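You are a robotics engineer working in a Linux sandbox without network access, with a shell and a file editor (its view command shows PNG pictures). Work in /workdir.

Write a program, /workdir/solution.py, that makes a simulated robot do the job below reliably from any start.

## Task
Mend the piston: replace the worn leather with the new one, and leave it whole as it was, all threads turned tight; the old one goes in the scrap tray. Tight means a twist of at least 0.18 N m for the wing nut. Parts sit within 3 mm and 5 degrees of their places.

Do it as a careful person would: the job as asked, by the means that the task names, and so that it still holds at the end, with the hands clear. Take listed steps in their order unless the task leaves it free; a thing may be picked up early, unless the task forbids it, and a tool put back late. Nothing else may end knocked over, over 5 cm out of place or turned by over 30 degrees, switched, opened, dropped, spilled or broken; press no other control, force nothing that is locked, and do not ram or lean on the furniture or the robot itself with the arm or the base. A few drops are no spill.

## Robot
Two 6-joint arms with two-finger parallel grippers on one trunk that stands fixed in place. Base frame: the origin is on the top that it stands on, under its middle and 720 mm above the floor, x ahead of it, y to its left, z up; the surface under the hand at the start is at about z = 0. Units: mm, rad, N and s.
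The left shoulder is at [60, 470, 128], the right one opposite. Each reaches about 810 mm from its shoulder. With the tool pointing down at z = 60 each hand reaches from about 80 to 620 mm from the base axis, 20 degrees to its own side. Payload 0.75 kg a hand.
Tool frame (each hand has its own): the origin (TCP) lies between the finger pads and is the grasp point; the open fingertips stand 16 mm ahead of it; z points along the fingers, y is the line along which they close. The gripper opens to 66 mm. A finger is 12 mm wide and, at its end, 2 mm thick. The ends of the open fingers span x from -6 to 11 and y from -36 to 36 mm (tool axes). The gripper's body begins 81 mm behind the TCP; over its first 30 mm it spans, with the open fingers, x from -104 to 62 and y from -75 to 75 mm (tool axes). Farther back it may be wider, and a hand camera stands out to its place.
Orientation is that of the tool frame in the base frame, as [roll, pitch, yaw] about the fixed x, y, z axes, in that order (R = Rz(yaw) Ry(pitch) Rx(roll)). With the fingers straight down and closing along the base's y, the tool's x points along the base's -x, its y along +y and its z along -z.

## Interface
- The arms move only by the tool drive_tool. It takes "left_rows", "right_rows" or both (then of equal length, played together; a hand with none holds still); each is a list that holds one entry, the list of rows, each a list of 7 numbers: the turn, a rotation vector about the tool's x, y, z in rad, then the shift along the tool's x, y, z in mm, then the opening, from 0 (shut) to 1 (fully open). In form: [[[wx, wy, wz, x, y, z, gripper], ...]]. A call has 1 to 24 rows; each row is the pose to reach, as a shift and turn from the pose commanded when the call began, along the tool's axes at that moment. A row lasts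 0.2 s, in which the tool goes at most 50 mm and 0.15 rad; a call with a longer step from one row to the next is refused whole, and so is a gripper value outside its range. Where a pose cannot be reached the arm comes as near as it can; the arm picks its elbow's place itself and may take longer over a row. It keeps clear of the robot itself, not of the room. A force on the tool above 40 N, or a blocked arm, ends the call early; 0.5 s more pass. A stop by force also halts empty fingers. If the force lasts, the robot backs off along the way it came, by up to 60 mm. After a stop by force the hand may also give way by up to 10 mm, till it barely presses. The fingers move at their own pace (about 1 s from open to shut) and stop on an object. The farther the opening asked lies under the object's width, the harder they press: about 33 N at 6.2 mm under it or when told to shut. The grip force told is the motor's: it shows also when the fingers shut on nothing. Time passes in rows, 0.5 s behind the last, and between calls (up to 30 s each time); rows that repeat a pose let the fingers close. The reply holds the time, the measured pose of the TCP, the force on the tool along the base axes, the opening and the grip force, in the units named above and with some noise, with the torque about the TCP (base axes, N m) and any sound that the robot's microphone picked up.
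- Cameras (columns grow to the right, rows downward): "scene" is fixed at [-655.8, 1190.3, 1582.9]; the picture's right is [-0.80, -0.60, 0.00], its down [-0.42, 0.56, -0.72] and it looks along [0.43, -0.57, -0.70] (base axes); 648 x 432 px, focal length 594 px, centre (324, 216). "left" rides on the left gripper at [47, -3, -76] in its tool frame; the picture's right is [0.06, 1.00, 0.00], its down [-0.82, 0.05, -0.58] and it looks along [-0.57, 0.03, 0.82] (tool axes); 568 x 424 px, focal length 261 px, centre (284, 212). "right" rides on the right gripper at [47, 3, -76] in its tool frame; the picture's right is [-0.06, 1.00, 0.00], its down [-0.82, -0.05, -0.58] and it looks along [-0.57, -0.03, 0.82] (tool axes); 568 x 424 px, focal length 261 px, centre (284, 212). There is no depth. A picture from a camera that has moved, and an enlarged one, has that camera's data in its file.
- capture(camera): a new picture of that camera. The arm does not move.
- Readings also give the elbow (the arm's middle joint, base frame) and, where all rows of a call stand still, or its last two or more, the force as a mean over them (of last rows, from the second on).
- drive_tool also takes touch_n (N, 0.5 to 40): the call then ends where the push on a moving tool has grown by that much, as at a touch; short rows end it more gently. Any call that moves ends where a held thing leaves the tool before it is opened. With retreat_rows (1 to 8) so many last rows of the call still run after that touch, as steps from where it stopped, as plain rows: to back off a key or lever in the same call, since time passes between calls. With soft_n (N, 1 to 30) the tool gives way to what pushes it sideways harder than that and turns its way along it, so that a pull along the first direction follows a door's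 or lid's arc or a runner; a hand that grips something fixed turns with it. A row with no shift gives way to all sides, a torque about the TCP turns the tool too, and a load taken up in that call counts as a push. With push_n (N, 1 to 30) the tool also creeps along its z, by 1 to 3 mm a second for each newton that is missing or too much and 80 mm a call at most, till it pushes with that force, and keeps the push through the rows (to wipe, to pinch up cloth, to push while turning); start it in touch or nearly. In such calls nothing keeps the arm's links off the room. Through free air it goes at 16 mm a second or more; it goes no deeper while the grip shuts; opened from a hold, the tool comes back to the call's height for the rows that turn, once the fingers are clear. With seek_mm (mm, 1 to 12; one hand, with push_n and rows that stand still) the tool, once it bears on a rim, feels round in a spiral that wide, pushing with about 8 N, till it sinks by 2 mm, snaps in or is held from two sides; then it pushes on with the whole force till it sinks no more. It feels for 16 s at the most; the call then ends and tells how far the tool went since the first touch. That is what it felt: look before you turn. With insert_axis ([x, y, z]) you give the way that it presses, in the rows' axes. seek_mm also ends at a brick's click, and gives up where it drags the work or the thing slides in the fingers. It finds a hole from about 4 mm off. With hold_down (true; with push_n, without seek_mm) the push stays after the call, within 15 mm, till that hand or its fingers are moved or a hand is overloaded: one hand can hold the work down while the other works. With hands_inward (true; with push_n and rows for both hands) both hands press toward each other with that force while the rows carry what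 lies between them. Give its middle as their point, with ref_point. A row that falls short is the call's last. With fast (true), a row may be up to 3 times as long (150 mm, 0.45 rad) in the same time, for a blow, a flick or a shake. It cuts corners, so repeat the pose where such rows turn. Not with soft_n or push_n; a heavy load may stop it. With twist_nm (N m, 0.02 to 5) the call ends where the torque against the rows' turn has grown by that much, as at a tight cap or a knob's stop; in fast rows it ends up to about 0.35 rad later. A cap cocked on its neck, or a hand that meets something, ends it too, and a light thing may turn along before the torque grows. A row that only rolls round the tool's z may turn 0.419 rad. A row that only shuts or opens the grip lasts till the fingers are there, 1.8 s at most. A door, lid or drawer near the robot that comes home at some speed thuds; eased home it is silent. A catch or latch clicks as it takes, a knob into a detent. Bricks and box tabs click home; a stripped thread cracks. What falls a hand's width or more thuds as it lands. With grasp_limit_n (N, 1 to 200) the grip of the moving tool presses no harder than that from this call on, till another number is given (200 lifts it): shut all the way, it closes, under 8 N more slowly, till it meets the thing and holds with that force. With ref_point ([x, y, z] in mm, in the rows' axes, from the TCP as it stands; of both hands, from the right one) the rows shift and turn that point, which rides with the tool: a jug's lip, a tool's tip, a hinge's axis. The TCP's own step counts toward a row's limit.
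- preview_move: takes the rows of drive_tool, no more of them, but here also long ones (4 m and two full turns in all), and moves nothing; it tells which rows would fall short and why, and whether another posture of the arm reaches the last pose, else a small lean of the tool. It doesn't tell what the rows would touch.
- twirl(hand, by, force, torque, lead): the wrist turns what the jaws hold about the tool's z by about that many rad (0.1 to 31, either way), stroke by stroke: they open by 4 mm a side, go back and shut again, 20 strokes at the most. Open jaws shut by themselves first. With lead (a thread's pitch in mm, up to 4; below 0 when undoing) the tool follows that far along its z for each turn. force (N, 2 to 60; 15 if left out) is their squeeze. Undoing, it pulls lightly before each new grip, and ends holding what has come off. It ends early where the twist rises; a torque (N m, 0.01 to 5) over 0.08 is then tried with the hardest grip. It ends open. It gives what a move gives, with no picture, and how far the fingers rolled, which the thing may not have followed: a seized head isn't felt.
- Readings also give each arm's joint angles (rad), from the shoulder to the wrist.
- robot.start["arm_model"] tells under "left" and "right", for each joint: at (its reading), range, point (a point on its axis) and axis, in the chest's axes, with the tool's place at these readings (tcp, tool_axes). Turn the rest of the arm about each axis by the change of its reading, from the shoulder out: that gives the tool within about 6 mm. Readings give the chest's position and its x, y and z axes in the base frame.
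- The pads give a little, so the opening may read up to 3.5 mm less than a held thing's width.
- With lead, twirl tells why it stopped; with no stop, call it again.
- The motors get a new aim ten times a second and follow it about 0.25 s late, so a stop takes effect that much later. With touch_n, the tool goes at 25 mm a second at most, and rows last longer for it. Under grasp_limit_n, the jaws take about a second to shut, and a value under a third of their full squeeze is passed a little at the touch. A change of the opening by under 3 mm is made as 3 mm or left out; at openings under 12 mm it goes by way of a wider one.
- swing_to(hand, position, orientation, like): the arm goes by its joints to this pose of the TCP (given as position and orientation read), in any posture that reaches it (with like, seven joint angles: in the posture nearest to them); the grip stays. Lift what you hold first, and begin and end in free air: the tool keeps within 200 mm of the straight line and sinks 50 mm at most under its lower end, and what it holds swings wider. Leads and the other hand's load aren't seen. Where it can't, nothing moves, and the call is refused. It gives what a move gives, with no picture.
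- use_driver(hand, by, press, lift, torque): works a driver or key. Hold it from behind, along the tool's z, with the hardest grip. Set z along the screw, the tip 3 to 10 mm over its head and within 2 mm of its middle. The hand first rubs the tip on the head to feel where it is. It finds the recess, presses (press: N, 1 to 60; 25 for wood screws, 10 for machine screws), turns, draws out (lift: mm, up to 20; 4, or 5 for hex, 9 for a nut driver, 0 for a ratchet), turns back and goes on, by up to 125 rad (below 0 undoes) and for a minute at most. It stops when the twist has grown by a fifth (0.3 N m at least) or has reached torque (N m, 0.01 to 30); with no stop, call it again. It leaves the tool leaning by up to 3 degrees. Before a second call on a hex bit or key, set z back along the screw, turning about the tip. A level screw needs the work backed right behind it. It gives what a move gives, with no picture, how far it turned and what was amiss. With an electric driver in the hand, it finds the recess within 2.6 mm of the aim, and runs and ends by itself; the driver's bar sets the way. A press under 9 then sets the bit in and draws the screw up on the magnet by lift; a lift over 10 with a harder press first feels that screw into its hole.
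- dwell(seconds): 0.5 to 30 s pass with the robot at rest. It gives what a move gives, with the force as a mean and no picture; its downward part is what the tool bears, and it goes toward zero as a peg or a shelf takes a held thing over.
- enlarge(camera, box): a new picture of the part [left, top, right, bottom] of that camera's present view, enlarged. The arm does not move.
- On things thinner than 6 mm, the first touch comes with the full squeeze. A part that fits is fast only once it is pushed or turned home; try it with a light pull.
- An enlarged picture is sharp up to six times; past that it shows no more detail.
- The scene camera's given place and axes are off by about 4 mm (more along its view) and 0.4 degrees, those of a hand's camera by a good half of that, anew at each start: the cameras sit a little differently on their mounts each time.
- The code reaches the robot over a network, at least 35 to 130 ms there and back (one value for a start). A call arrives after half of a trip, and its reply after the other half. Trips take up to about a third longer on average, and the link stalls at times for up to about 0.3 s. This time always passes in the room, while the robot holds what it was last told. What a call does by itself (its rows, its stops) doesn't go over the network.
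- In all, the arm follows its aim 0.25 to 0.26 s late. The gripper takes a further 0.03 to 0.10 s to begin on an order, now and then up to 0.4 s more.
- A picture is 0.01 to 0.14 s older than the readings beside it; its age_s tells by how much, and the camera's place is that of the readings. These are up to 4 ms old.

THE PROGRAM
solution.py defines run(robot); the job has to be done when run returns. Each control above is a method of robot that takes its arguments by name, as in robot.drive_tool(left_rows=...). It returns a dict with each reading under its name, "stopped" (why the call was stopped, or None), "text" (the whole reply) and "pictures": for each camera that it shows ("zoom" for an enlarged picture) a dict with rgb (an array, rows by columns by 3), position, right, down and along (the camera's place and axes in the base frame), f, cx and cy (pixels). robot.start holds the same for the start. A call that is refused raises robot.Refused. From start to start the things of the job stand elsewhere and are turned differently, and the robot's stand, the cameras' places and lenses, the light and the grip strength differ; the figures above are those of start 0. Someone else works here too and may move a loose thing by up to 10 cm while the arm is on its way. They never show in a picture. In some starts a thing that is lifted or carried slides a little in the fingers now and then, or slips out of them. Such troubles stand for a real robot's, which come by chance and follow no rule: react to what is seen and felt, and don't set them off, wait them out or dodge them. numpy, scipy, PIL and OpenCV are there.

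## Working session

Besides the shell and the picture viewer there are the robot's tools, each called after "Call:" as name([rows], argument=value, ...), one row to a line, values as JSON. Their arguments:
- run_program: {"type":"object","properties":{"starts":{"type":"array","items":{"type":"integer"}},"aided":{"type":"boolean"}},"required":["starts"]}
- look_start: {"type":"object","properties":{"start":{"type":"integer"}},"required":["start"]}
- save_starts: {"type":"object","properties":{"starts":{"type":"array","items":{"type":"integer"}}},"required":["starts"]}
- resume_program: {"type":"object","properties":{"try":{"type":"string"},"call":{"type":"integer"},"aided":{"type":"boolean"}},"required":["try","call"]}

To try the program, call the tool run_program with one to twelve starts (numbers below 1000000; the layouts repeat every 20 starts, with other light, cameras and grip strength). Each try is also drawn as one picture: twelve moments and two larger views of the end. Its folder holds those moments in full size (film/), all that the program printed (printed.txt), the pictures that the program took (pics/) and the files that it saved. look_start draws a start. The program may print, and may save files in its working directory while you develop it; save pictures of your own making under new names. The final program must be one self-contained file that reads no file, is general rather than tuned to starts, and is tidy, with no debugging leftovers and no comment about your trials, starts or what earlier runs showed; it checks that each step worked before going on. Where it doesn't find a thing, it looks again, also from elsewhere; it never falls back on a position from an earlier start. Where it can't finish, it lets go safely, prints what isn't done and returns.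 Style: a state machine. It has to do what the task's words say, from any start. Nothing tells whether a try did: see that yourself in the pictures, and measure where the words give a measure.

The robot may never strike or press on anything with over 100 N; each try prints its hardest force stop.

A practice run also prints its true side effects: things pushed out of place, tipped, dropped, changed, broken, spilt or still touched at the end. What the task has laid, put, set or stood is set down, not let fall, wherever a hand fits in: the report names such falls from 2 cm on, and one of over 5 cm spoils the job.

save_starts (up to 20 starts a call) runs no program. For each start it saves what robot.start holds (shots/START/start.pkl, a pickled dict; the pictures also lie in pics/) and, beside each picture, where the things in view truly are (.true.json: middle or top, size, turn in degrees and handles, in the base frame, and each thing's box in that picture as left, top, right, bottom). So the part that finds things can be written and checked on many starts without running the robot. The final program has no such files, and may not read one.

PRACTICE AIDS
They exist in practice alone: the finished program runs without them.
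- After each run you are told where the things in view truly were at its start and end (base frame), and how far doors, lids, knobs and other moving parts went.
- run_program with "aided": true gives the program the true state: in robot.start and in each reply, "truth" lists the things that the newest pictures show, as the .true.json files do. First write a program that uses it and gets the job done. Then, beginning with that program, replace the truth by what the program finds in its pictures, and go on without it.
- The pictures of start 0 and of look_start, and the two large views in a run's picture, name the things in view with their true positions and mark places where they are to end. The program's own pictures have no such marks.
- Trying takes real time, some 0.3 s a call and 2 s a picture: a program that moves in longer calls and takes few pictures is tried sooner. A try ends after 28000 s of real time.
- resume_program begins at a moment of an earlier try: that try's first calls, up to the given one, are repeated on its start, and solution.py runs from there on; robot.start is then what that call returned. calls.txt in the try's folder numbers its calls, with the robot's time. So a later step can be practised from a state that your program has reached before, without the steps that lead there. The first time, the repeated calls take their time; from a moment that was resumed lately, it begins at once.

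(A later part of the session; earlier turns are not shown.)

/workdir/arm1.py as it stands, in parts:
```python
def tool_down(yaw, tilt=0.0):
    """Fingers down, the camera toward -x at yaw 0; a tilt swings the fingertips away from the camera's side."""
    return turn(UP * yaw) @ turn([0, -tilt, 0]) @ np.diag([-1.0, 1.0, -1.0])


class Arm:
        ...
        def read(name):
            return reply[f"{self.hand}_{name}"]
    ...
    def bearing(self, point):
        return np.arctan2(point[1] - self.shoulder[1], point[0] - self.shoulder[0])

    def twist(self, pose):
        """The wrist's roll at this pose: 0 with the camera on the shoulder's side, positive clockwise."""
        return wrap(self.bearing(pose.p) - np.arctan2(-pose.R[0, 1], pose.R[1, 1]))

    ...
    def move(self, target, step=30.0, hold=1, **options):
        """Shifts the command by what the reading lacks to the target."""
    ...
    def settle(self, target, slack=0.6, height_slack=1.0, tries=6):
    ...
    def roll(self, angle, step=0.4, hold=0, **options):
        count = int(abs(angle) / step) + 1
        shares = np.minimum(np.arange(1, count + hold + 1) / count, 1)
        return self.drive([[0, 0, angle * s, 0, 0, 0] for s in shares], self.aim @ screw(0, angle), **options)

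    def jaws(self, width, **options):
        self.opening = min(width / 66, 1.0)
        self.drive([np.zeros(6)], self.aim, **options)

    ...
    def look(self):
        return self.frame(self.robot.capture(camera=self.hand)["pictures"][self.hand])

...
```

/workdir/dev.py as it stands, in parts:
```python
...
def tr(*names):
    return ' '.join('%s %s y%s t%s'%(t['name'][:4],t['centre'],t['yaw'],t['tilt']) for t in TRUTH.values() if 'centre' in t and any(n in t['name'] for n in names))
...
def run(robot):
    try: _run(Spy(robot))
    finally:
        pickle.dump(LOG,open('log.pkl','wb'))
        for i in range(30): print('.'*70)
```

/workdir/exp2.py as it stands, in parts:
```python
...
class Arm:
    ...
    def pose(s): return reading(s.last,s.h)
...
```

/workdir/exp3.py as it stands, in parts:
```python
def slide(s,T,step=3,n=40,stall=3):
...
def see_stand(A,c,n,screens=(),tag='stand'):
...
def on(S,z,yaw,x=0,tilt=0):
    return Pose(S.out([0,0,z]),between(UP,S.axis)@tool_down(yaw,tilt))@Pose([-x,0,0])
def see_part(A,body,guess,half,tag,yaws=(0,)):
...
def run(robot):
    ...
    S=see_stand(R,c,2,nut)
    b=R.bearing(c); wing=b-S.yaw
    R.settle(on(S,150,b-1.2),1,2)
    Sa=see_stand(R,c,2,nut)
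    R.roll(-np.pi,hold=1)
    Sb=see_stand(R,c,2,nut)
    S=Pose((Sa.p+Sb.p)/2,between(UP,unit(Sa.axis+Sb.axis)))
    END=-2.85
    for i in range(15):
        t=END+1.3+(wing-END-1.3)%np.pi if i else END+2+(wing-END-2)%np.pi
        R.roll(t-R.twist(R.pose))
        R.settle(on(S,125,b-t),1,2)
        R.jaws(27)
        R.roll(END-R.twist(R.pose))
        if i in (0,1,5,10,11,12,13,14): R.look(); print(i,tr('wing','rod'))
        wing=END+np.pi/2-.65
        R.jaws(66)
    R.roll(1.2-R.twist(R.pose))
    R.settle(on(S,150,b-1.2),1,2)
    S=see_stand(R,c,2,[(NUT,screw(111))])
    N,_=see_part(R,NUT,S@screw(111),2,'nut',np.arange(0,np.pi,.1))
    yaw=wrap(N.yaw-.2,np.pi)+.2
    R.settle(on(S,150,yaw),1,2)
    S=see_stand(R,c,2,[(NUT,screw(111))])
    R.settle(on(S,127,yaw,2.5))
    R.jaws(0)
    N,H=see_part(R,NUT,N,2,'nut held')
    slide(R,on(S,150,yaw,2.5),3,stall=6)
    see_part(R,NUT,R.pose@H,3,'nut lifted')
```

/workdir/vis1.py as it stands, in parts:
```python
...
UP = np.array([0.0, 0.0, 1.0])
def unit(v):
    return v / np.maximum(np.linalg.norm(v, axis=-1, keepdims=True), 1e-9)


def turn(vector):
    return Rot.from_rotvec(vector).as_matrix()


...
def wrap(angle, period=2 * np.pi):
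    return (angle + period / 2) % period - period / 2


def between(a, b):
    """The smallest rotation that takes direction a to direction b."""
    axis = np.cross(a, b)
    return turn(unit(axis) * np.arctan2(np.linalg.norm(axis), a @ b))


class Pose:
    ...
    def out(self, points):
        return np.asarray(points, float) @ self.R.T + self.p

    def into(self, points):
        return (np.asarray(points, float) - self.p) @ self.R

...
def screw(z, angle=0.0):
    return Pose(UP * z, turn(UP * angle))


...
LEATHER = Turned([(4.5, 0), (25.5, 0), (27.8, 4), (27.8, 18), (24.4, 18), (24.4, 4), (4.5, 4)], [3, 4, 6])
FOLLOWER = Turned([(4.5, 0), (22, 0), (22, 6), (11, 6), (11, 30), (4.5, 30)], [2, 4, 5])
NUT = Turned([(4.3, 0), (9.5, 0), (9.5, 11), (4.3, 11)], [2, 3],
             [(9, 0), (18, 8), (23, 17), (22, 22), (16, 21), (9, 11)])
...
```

```bash
cd /workdir && cut -c1-260 runs/008_start1/printed.txt | grep -v '^\.\.\.' | awk 'NR<32 || !/^  #/ || /slide/ || NR>105'
```

```text
  #1 move<run l t 2.7 p [201.4 298.9 275.4] lag [ 1.4 -1.1 -0.6] F [ 2.1 -2.5  0.7] M [-0.1  -0.07 -0.03] q7 0.87 w 66.0 0.1
  #2 move<run r t 4.9 p [200.1 -11.5 220.5] lag [ 0.1 -1.5  0.5] F [-2.5 -8.  -4.3] M [ 0.09 -0.04  0.01] q7 1.27 w 66.0 0.1
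  #3 move<run r t 6.1 p [200.7  -7.7 172. ] lag [0.8 0.8 2.5] F [1.1 2.9 2.7] M [-0.09  0.02 -0.02] q7 1.27 w 66.0 0.0
stand 1.09 0.66 0.85 [222.13 -14.26 119.17] [ 1.47 -0.08 57.28] clam [225.0, -10.0, 59.0] y-100.0 t0 new  [275.0, -207.0, 17.0] y-74.0 t0 bras [225.0, -10.0, 89.0] y-100.0 t0 wing [225.0, -10.0, 115.0] y-100.0 t0 worn [225.0, -10.0, 79.0] y-100.0 t0
  #6 move<settle<run r t 7.8 p [222.3 -14.3 154.8] lag [0.15 0.81 6.14] F [0.3 1.6 3.1] M [-0.16  0.06  0.  ] q7 1.20 w 66.0 0.1
  #7 move<settle<run r t 8.8 p [222.3 -14.3 151.1] lag [-0.51  0.81  6.09] F [0.7 1.3 2.2] M [-0.14  0.03 -0.03] q7 1.19 w 66.0 0.0
stand 0.93 0.69 0.91 [223.27 -13.59 121.28] [ 1.83 -0.35 57.27] clam [225.0, -10.0, 59.0] y-100.0 t0 new  [275.0, -207.0, 17.0] y-74.0 t0 bras [225.0, -10.0, 89.0] y-100.0 t0 wing [225.0, -10.0, 115.0] y-100.0 t0 worn [225.0, -10.0, 79.0] y-100.0 t0
  #10 roll<run r t 11.7 p [223.2 -14.7 147.5] lag [0.39 0.41 2.49] F [0.2 2.6 2.3] M [-0.1   0.03 -0.05] q7 -1.95 w 66.0 0.1
stand 0.69 0.74 0.93 [225.28 -15.53 121.1 ] [ 2.53 -0.47 57.24] clam [225.0, -10.0, 59.0] y-100.0 t0 new  [275.0, -207.0, 17.0] y-74.0 t0 bras [225.0, -10.0, 89.0] y-100.0 t0 wing [225.0, -10.0, 115.0] y-100.0 t0 worn [225.0, -10.0, 79.0] y-100.0 t0
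  #13 roll<run r t 13.9 p [223.1 -14.9 147.1] lag [0.29 0.21 2.09] F [-1.1 -1.7  0.6] M [0.04 0.02 0.  ] q7 -0.17 w 66.0 0.1
  #14 move<settle<run r t 14.9 p [223.7 -13.8 130.7] lag [-0.55  1.02  4.6 ] F [0.4 3.3 2.6] M [-0.16  0.    0.02] q7 -0.14 w 66.0 0.0
  #15 move<settle<run r t 15.9 p [224.9 -14.3 129.4] lag [-0.2   1.33  5.82] F [0.6 1.7 3.1] M [-0.07  0.03 -0.01] q7 -0.15 w 66.0 0.0
  #16 jaws<run r t 17.1 p [224.7 -14.4 129. ] lag [-0.4   1.23  5.42] F [-0.1  1.3  2.1] M [ 0.   -0.01 -0.01] q7 -0.15 w 27.1 0.1
  #17 roll<run r t 19.1 p [225.9 -15.2 127.2] lag [0.8  0.43 3.62] F [ 0.2 -0.4  3.1] M [-0.01  0.09 -0.03] q7 -2.87 w 27.1 0.1
0 clam [225.0, -10.0, 59.0] y-100.0 t0 wing [225.0, -10.0, 115.0] y5.0 t0
  #19 jaws<run r t 20.6 p [226.3 -15.4 127. ] lag [1.2  0.23 3.42] F [-0.5 -2.   0.2] M [ 0.11 -0.02  0.01] q7 -2.88 w 66.0 0.0
  #20 roll<run r t 23.4 p [225.8 -16.  125.4] lag [ 0.7  -0.37  1.82] F [0.8 0.1 0.8] M [ 0.07 -0.03  0.01] q7 1.17 w 66.0 0.1
  #21 move<settle<run r t 24.4 p [225.  -15.5 125.2] lag [ 1.16 -1.26 -1.16] F [ 0.6  1.3 -0.2] M [-0.1   0.07  0.01] q7 1.20 w 66.0 0.1
  #22 move<settle<run r t 25.3 p [224.6 -15.5 125.5] lag [ 1.21 -2.16 -3.85] F [-2.5 -5.8 -2.3] M [ 0.1  -0.01 -0.03] q7 1.20 w 66.0 0.1
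  #23 move<settle<run r t 26.3 p [224.2 -14.9 127.5] lag [ 0.87 -2.45 -4.53] F [ 0.1 -1.3 -0.7] M [-0.1   0.08 -0.02] q7 1.19 w 66.0 0.1
  #24 jaws<run r t 27.5 p [223.7 -14.5 127.7] lag [ 0.37 -2.05 -4.33] F [-0.8 -2.7 -1.2] M [0.03 0.01 0.  ] q7 1.18 w 27.1 0.1
  #25 roll<run r t 30.3 p [224.7 -15.1 128.4] lag [ 1.37 -2.65 -3.63] F [ 1.3 -1.2  0.7] M [-0.09  0.06 -0.03] q7 -2.85 w 27.3 1.2
1 clam [225.0, -10.0, 59.0] y-100.0 t0 wing [225.0, -10.0, 116.0] y-175.0 t0
  #27 jaws<run r t 31.6 p [224.4 -14.1 128.6] lag [ 1.07 -1.65 -3.43] F [0.6 1.8 0.9] M [-0.09 -0.03  0.01] q7 -2.87 w 66.0 0.0
  #28 roll<run r t 34.4 p [223.7 -13.1 128.7] lag [ 0.37 -0.65 -3.33] F [-0.6  1.9 -0.1] M [-0.09  0.04  0.  ] q7 1.18 w 66.0 0.2
  #29 move<settle<run r t 35.4 p [223.7 -13.4 128.7] lag [-0.48  0.56 -2.81] F [-0.6  0.7 -0.6] M [ 0.1  -0.07  0.  ] q7 1.19 w 66.0 0.1
  #30 move<settle<run r t 36.4 p [224.3 -13.5 128.7] lag [-0.72  1.67 -2.3 ] F [ 0.6  1.7 -0.7] M [ 0.11 -0.05  0.03] q7 1.19 w 66.0 0.0
  #31 move<settle<run r t 37.4 p [224.5 -13.9 128.4] lag [-0.77  2.38 -2.08] F [1.1 4.6 1.8] M [ 0.01 -0.02  0.  ] q7 1.19 w 66.0 0.0
  #32 jaws<run r t 38.6 p [225.4 -15.3 127.6] lag [ 0.13  0.98 -2.88] F [1.6 4.9 2.1] M [-0.11 -0.03 -0.01] q7 1.19 w 27.1 0.1
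  #33 roll<run r t 41.4 p [226.7 -15.8 126.2] lag [ 1.43  0.48 -4.28] F [2.3 4.5 2.2] M [-0.15  0.    0.01] q7 -2.86 w 27.1 0.0
  #34 jaws<run r t 42.7 p [226.5 -16.5 126.2] lag [ 1.23 -0.22 -4.28] F [0.6 1.7 0.1] M [ 0.12 -0.06 -0.01] q7 -2.88 w 66.0 0.0
5 clam [225.0, -10.0, 59.0] y-100.0 t0 wing [225.0, -10.0, 118.0] y-176.0 t0
10 clam [225.0, -10.0, 59.0] y-100.0 t0 wing [225.0, -10.0, 122.0] y7.0 t0
11 clam [225.0, -10.0, 59.0] y-100.0 t0 wing [225.0, -10.0, 122.0] y-171.0 t0
12 clam [225.0, -10.0, 59.0] y-100.0 t0 wing [225.0, -10.0, 122.0] y8.0 t0
13 clam [225.0, -10.0, 59.0] y-100.0 t0 wing [225.0, -10.0, 122.0] y-171.0 t0
14 clam [225.0, -10.0, 59.0] y-100.0 t0 wing [225.0, -10.0, 122.0] y8.0 t0
stand 1.03 0.79 0.91 [223.51 -13.17 121.93] [ 1.97 -0.45 57.26] clam [225.0, -10.0, 59.0] y-100.0 t0 new  [275.0, -207.0, 17.0] y-74.0 t0 bras [225.0, -10.0, 89.0] y-100.0 t0 wing [225.0, -10.0, 122.0] y8.0 t0 worn [225.0, -10.0, 79.0] y-100.0 t0
nut 0.71 0.95 [223.58 -12.81 113.66] [ 2.07 -0.32 57.26] yaw -174 in tool [ 0.98  1.45 39.25] [  0.3    0.13 -57.3 ] new  [275.0, -207.0, 17.0] y-74.0 t0 bras [225.0, -10.0, 89.0] y-100.0 t0 wing [225.0, -10.0, 122.0] y8.0 t0 worn [225.0, -10.0, 79.0] y-100.0 
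stand 1.02 0.83 0.93 [223.17 -13.4  121.6 ] [ 1.87 -0.43 57.27] clam [225.0, -10.0, 59.0] y-100.0 t0 new  [275.0, -207.0, 17.0] y-74.0 t0 bras [225.0, -10.0, 89.0] y-100.0 t0 wing [225.0, -10.0, 122.0] y8.0 t0 worn [225.0, -10.0, 79.0] y-100.0 t0
  #112 move<settle<run r t 163.8 p [226.  -13.4 134.2] lag [-0.46  1.89 -3.45] F [-0.1  1.8  0.6] M [ 0.07 -0.07  0.01] q7 1.10 w 66.0 0.0
  #113 move<settle<run r t 164.8 p [225.8 -15.5 134.4] lag [-0.61 -0.38  0.43] F [-2.3 -6.3 -1.9] M [ 0.12 -0.02  0.01] q7 1.11 w 66.0 0.0
  #114 move<settle<run r t 165.8 p [226.1 -14.  131.2] lag [-0.46 -1.16  1.11] F [-3.1 -6.2 -1.7] M [ 0.03 -0.02 -0.01] q7 1.11 w 66.0 0.1
  #115 move<settle<run r t 166.8 p [226.2 -13.8 131.3] lag [-0.2  -1.74  1.89] F [-2.3 -4.6 -0.5] M [-0.08  0.02 -0.02] q7 1.10 w 66.0 0.0
  #116 move<settle<run r t 167.8 p [226.3 -13.3 131.2] lag [ 0.15 -1.81  2.58] F [-1.5 -4.9 -0.2] M [-0.16  0.05  0.  ] q7 1.10 w 66.0 0.0
  #117 jaws<run r t 169.2 p [227.3 -12.9 130.9] lag [ 1.15 -1.41  2.28] F [-1.1 -3.4  2.5] M [-0.1  -0.01  0.01] q7 1.10 w 17.8 31.5
nut held 0.52 0.96 [224.89 -12.94 112.36] [ 1.97 -0.47 57.26] yaw -173 in tool [ 1.52 -0.22 18.62] [ -0.22   0.18 -57.3 ] new  [275.0, -207.0, 17.0] y-74.0 t0 bras [225.0, -10.0, 89.0] y-100.0 t0 wing [225.0, -10.0, 122.0] y10.0 t0 worn [225.0, -10.0, 79.0] y-
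  #120 move<slide<run r t 170.4 p [227.3 -12.9 131. ] lag [ 2.39 -1.06 -0.66] F [-0.9 -3.8  0.4] M [ 0.09 -0.07 -0.02] q7 1.10 w 17.8 31.8
  #121 move<slide<run r t 171.4 p [226.9 -13.6 131.7] lag [ 3.22 -1.41 -3.  ] F [ 0.7 -2.8 -2.7] M [ 0.2  -0.09 -0.03] q7 1.11 w 17.8 32.5
  #122 move<slide<run r t 172.4 p [226.8 -13.6 135.7] lag [ 3.94 -1.76 -2.03] F [ 0.5 -3.3 -5.3] M [ 0.18 -0.08  0.01] q7 1.11 w 17.8 31.9
  #123 move<slide<run r t 173.5 p [223.2 -13.6 138.6] lag [ 0.92 -2.07 -2.16] F [-2.6 -4.7 -1.9] M [-0.05 -0.07  0.02] q7 1.11 w 17.8 32.3
  #124 move<slide<run r t 174.5 p [223.7 -12.  138.8] lag [-1.68 -0.77 -4.86] F [-0.3  0.7 -0.6] M [-0.12  0.03 -0.08] q7 1.11 w 17.8 32.2
  #125 move<slide<run r t 175.5 p [226.  -12.6 138.9] lag [-2.   -0.06 -7.67] F [-1.7 -1.4 -1.7] M [ 0.07  0.01 -0.01] q7 1.10 w 17.8 31.8
  #126 move<slide<run r t 176.5 p [227.4 -13.3 139.2] lag [ -0.92  -0.05 -10.35] F [ 0.   2.2 -1.4] M [ 0.1  -0.04  0.01] q7 1.10 w 17.8 31.5
  #127 move<slide<run r t 177.5 p [227.1 -13.7 139.3] lag [ -0.15  -0.43 -13.29] F [ 0.5  1.5 -1. ] M [ 0.12 -0.09  0.03] q7 1.11 w 17.8 32.2
  #128 move<slide<run r t 178.5 p [226.3 -13.8 139.8] lag [ -0.18  -0.92 -15.82] F [ 1.8  4.2 -0.1] M [-0.07 -0.05 -0.01] q7 1.11 w 17.8 32.3
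  #129 move<slide<run r t 179.5 p [226.3 -13.9 140.8] lag [ -0.23  -1.5  -17.82] F [ 0.3  1.9 -1.9] M [-0.05 -0.03  0.  ] q7 1.11 w 17.8 32.1
  #130 move<slide<run r t 180.7 p [227.  -13.5 144.5] lag [  0.39  -1.68 -17.13] F [ 0.1 -0.4 -3.4] M [ 0.05 -0.02  0.03] q7 1.10 w 17.8 32.1
  #131 move<slide<run r t 181.7 p [227.2 -12.9 149.7] lag [  1.08  -1.23 -14.94] F [-0.2 -0.7 -3.3] M [ 0.14 -0.03  0.03] q7 1.11 w 17.8 32.1
  #132 move<slide<run r t 182.6 p [226.3 -12.4 152.1] lag [  0.71  -0.24 -15.56] F [-0.3 -1.2 -3. ] M [ 0.09 -0.08  0.  ] q7 1.11 w 17.8 32.5
  #133 move<slide<run r t 183.6 p [225.8 -13.3 156.5] lag [ -0.19  -0.14 -12.57] F [-1.9 -2.8 -2.9] M [ 0.1  -0.08 -0.01] q7 1.11 w 17.8 31.6
  #134 move<slide<run r t 184.6 p [227.6 -12.1 156.8] lag [ 0.71  1.16 -9.27] F [ 1.2  2.2 -0.4] M [0.02 0.01 0.01] q7 1.11 w 17.8 32.2
  #135 move<slide<run r t 185.6 p [227.5 -13.3 155.2] lag [ 1.5   1.26 -7.89] F [ 0.9  2.7 -0.6] M [ 0.15 -0.01 -0.03] q7 1.10 w 17.8 31.8
  #136 move<slide<run r t 186.6 p [227.7 -13.5 155.1] lag [ 2.51  1.16 -6.29] F [1.9 4.6 1.7] M [0.09 0.02 0.01] q7 1.10 w 17.8 31.2
  #137 move<slide<run r t 187.6 p [227.5 -13.6 155. ] lag [ 3.31  0.96 -4.8 ] F [3.1 5.5 1.7] M [-0.02  0.03  0.01] q7 1.10 w 17.8 32.2
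  #138 move<slide<run r t 188.6 p [225.9 -14.  154.1] lag [ 2.51  0.36 -4.2 ] F [ 0.   0.4 -1.1] M [ 0.16 -0.04 -0.02] q7 1.11 w 17.8 31.6
nut lifted 0.58 0.95 [223.42 -13.97 135.28] [ 1.86 -0.38 57.27] yaw -173 in tool [ 1.44 -0.14 18.66] [  0.07  -0.02 -57.3 ] new  [275.0, -207.0, 17.0] y-74.0 t0 bras [225.0, -10.0, 89.0] y-100.0 t0 wing [224.0, -11.0, 145.0] y10.0 t0 worn [225.0, -10.0, 79.0] 
```

```bash
cd /workdir && sed -i "s/for i in range(30): print('.'\*70)/print(' '*2400+'.')/" dev.py && python - <<'E'
s=open('exp3.py').read()
s=s.replace("range(15):","range(13):").replace("(0,1,5,10,11,12,13,14)","(12,)")
s=s[:s.index("    slide(R,on(S,150,yaw,2.5)")]+'''    R.move(on(S,165,yaw,2.5),step=5)
    N,H=see_part(R,NUT,R.pose@H,3,'nut lifted')
    B=T['spares board']; B=Pose(B['centre'][:2]+[0],turn(UP*np.radians(B['yaw'])))
    def place(p): return Pose(p,S.R)
    def park(body,H,p,grip):
        R.move(on(place(p),170,0)); R.move(on(place(p),grip+25,0)); see_part(R,body,R.pose@H,3,'over board')
        R.move(on(place(p),grip+10,0),step=4)
        R.move(on(place(p),grip-20,0),step=2,touch_n=5); print(tr('wing','foll')); P,_=see_part(R,body,R.pose@H,3,'down')
        R.jaws(45); R.move(R.pose+UP*45,step=10); R.jaws(66)
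        P,_=see_part(R,body,P,3,'parked'); R.move(R.pose+UP*40); see_part(R,body,P,3,'parked'); R.move(on(place(p),170,0)); R.look()
        return P
    PN=park(NUT,H,B.out([45,-60,8]),18)
    R.settle(on(S,150,0),1,2); S=see_stand(R,c,2)
    R.settle(on(S,125,0,2.5),1,2); S=see_stand(R,c,2)
    R.settle(on(S,104,0,2.5)); R.jaws(0)
    P,HF=see_part(R,FOLLOWER,S@screw(74),3,'follower held')
    slide(R,on(S,170,0,2.5),6,stall=6)
    P,HF=see_part(R,FOLLOWER,R.pose@HF,3,'follower lifted')
    PF=park(FOLLOWER,HF,B.out([45,20,8]),30)
    R.move(Pose([200,-280,220],tool_down(0)))
    yl=L.bearing(c); tl=.3
    L.move(on(Pose(c),200,yl,0,tl)+[-40*np.cos(yl),-40*np.sin(yl),0]); L.move(on(Pose(c),165,yl,0,tl)+[-40*np.cos(yl),-40*np.sin(yl),0])
    SL=see_stand(L,c,1)
    L.settle(on(SL,92,yl,2.5,tl)@screw(-45),1,2); SL=see_stand(L,c,1)
    L.settle(on(SL,92,yl,2.5,tl),1,1); L.jaws(0,grasp_limit_n=15)
    P,H=see_part(L,LEATHER,SL@screw(70),3,'old held')
    slide(L,Pose(SL.out([0,0,165])+L.pose.p-SL.out([0,0,92]),L.pose.R) if 0 else on(SL,165,yl,2.5,tl),80,n=0)
    for z in range(98,170,8): L.move(on(SL,z,yl,2.5,tl),step=4)
    P,H=see_part(L,LEATHER,L.pose@H,3,'old lifted')
    t=np.array(T['plunger scrap']['top'],float); yt=L.bearing(t); t=Pose(t,SL.R)
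    L.move(on(t,165,yt,0,tl)); L.look(); L.move(on(t,50,yt,0,tl)); L.look()
    L.move(on(t,35,yt,0,tl),step=4); L.move(on(t,0,yt,0,tl),step=2,touch_n=5); see_part(L,LEATHER,L.pose@H,3,'old down')
    L.jaws(66); L.move(on(t,120,yt,0,tl),step=15); L.look(); L.move(Pose([200,300,276],tool_down(0)))
    def pick(body,P,grip,yaws=(0,),limit=200):
        R.move(on(place(P.p),170,0)+[-20,0,0]); R.move(on(place(P.p),80,0)+[-10,0,0])
        P,_=see_part(R,body,P,10,'found',yaws)
        yaw=wrap(P.yaw,np.pi) if body is NUT else 0
        R.settle(on(place(P.p),grip+30,yaw,2.5),1,2); P,_=see_part(R,body,P,3,'near')
        R.settle(on(place(P.p),grip,yaw,2.5)); R.jaws(0,grasp_limit_n=limit)
        P,H=see_part(R,body,P,3,'held')
        R.move(R.pose+UP*40,step=8); R.move(on(place(P.p),175,0)); P,H=see_part(R,body,R.pose@H,3,'lifted')
        return H
    def thread(body,H,n,seat):
        def at(z):
            T=on(S,0,0)
            lean=between(T.R@H.axis,S.axis)
            return Pose(S.out([0,0,z])-lean@T.R@H.p,lean@T.R)
        R.move(at(150)); R.move(at(135),step=5); R.settle(at(126),.8,2); P,H=see_part(R,body,R.pose@H,3,'over rod')
        R.settle(at(122),.5,1.5)
        for z in range(120,seat-6,-3):
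            R.move(at(max(z,S.into((R.pose@H).p)[2]-4)),step=2); print('      part at',S.into((R.pose@H).p))
            if R.force[2]>12: break
        see_part(R,body,R.pose@H,3,'seated')
    R.settle(on(S,150,0),1,2); S=see_stand(R,c,0)
    H=pick(LEATHER,Pose(T['new leather']['centre'])+UP*-9,22,limit=15); thread(LEATHER,H,0,70)
    R.jaws(66); R.move(on(S,150,0),step=10); S=see_stand(R,c,1)
    H=pick(FOLLOWER,PF,30); thread(FOLLOWER,H,1,74)
    R.jaws(40); R.move(on(S,150,0),step=10); R.jaws(66); S=see_stand(R,c,2)
    H=pick(NUT,PN,19); thread(NUT,H,2,108)
    R.jaws(40); R.look(); print(tr('wing','rod')); wing=R.twist(R.pose)+0; R.jaws(66)
    S=Pose((Sa.p+Sb.p)/2,between(UP,unit(Sa.axis+Sb.axis)))
    END=2.85
    for i in range(14):
        t=END-1.3-(END-1.3-wing)%np.pi
        R.roll(t-R.twist(R.pose))
        R.settle(on(S,125,b-t),1,2)
        R.jaws(27)
        ok=R.roll(END-R.twist(R.pose),step=.25,twist_nm=.15)
        R.look(); print(i,tr('wing','rod'))
        if not ok: break
        wing=END-np.pi/2+.65
        R.jaws(66)
    for i in range(6):
        R.roll(.04,hold=3)
        if R.moment[2]>.35: break
    R.jaws(66); R.move(on(S,150,0),step=10); S=see_stand(R,c,2,nut); see_part(R,NUT,S@screw(104),3,'nut',np.arange(0,np.pi,.1))
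'''
open('exp4.py','w').write(s)
E
cat vis1.py arm1.py exp4.py dev.py > solution.py && python -c "import solution"
```

```text
(no output)
```

Call:
run_program(starts=[1], aided=true)

```text
start 1: the program ran to its end; ended at 588 s after 485 calls; force stops 0; side effects: none; picture: runs/009_start1/film.png
truly, at the start (base frame, mm): clamped piston rod middle [225.0, -10.0, 59.0], turned -100.0 degrees; new leather middle [275.0, -207.0, 17.0], turned -74.0 degrees; brass follower middle [225.0, -10.0, 89.0], turned -100.0 degrees; wing nut middle [225.0, -10.0, 115.0], turned -100.0 degrees; worn leather middle [225.0, -10.0, 79.0], turned -100.0 degrees; plunger scrap top [254.0, 171.0, 4.0], turned -108.0 degrees; spares board middle [289.0, -213.0, 15.0], turned -101.0 degrees; scrap tray middle [254.0, 171.0, 14.0], turned -108.0 degrees; piston leaflet middle [533.0, -6.0, 133.0], turned -88.0 degrees
truly, at the end (base frame, mm): clamped piston rod middle [225.0, -10.0, 59.0], turned -99.0 degrees; new leather middle [224.0, -10.0, 80.0], turned -73.0 degrees; brass follower middle [355.0, -225.0, 23.0], turned -106.0 degrees; wing nut middle [222.0, 3.0, 89.0], turned 43.0 degrees; worn leather middle [252.0, 166.0, 13.0], turned -88.0 degrees; plunger scrap top [254.0, 171.0, 4.0], turned -108.0 degrees; scrap tray middle [254.0, 171.0, 14.0], turned -108.0 degrees; spares board middle [288.0, -206.0, 15.0], turned -102.0 degrees; piston leaflet middle [533.0, -6.0, 133.0], turned -88.0 degrees
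0, -225.0, 23.0] y-106.0 t0 wing [222.0, 3.0, 89.0] y43.0 t35 worn [252.0, 166.0, 13.0] y-88.0 t0
                                                                                                                                                                                                                                                                                                                                                                                                                                                                                                                                                                                                                                                                                                                                                                                                                                                                                                                                                                                                                                                                                                                                                                                                                                                                                                                                                                                                                                                                                                                                                                                                                                                                                                                                                                                                                                                                                                                                                                                                                                                                                                                                                                                                                                                                                                                                                                                              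                                                                                                  .
```

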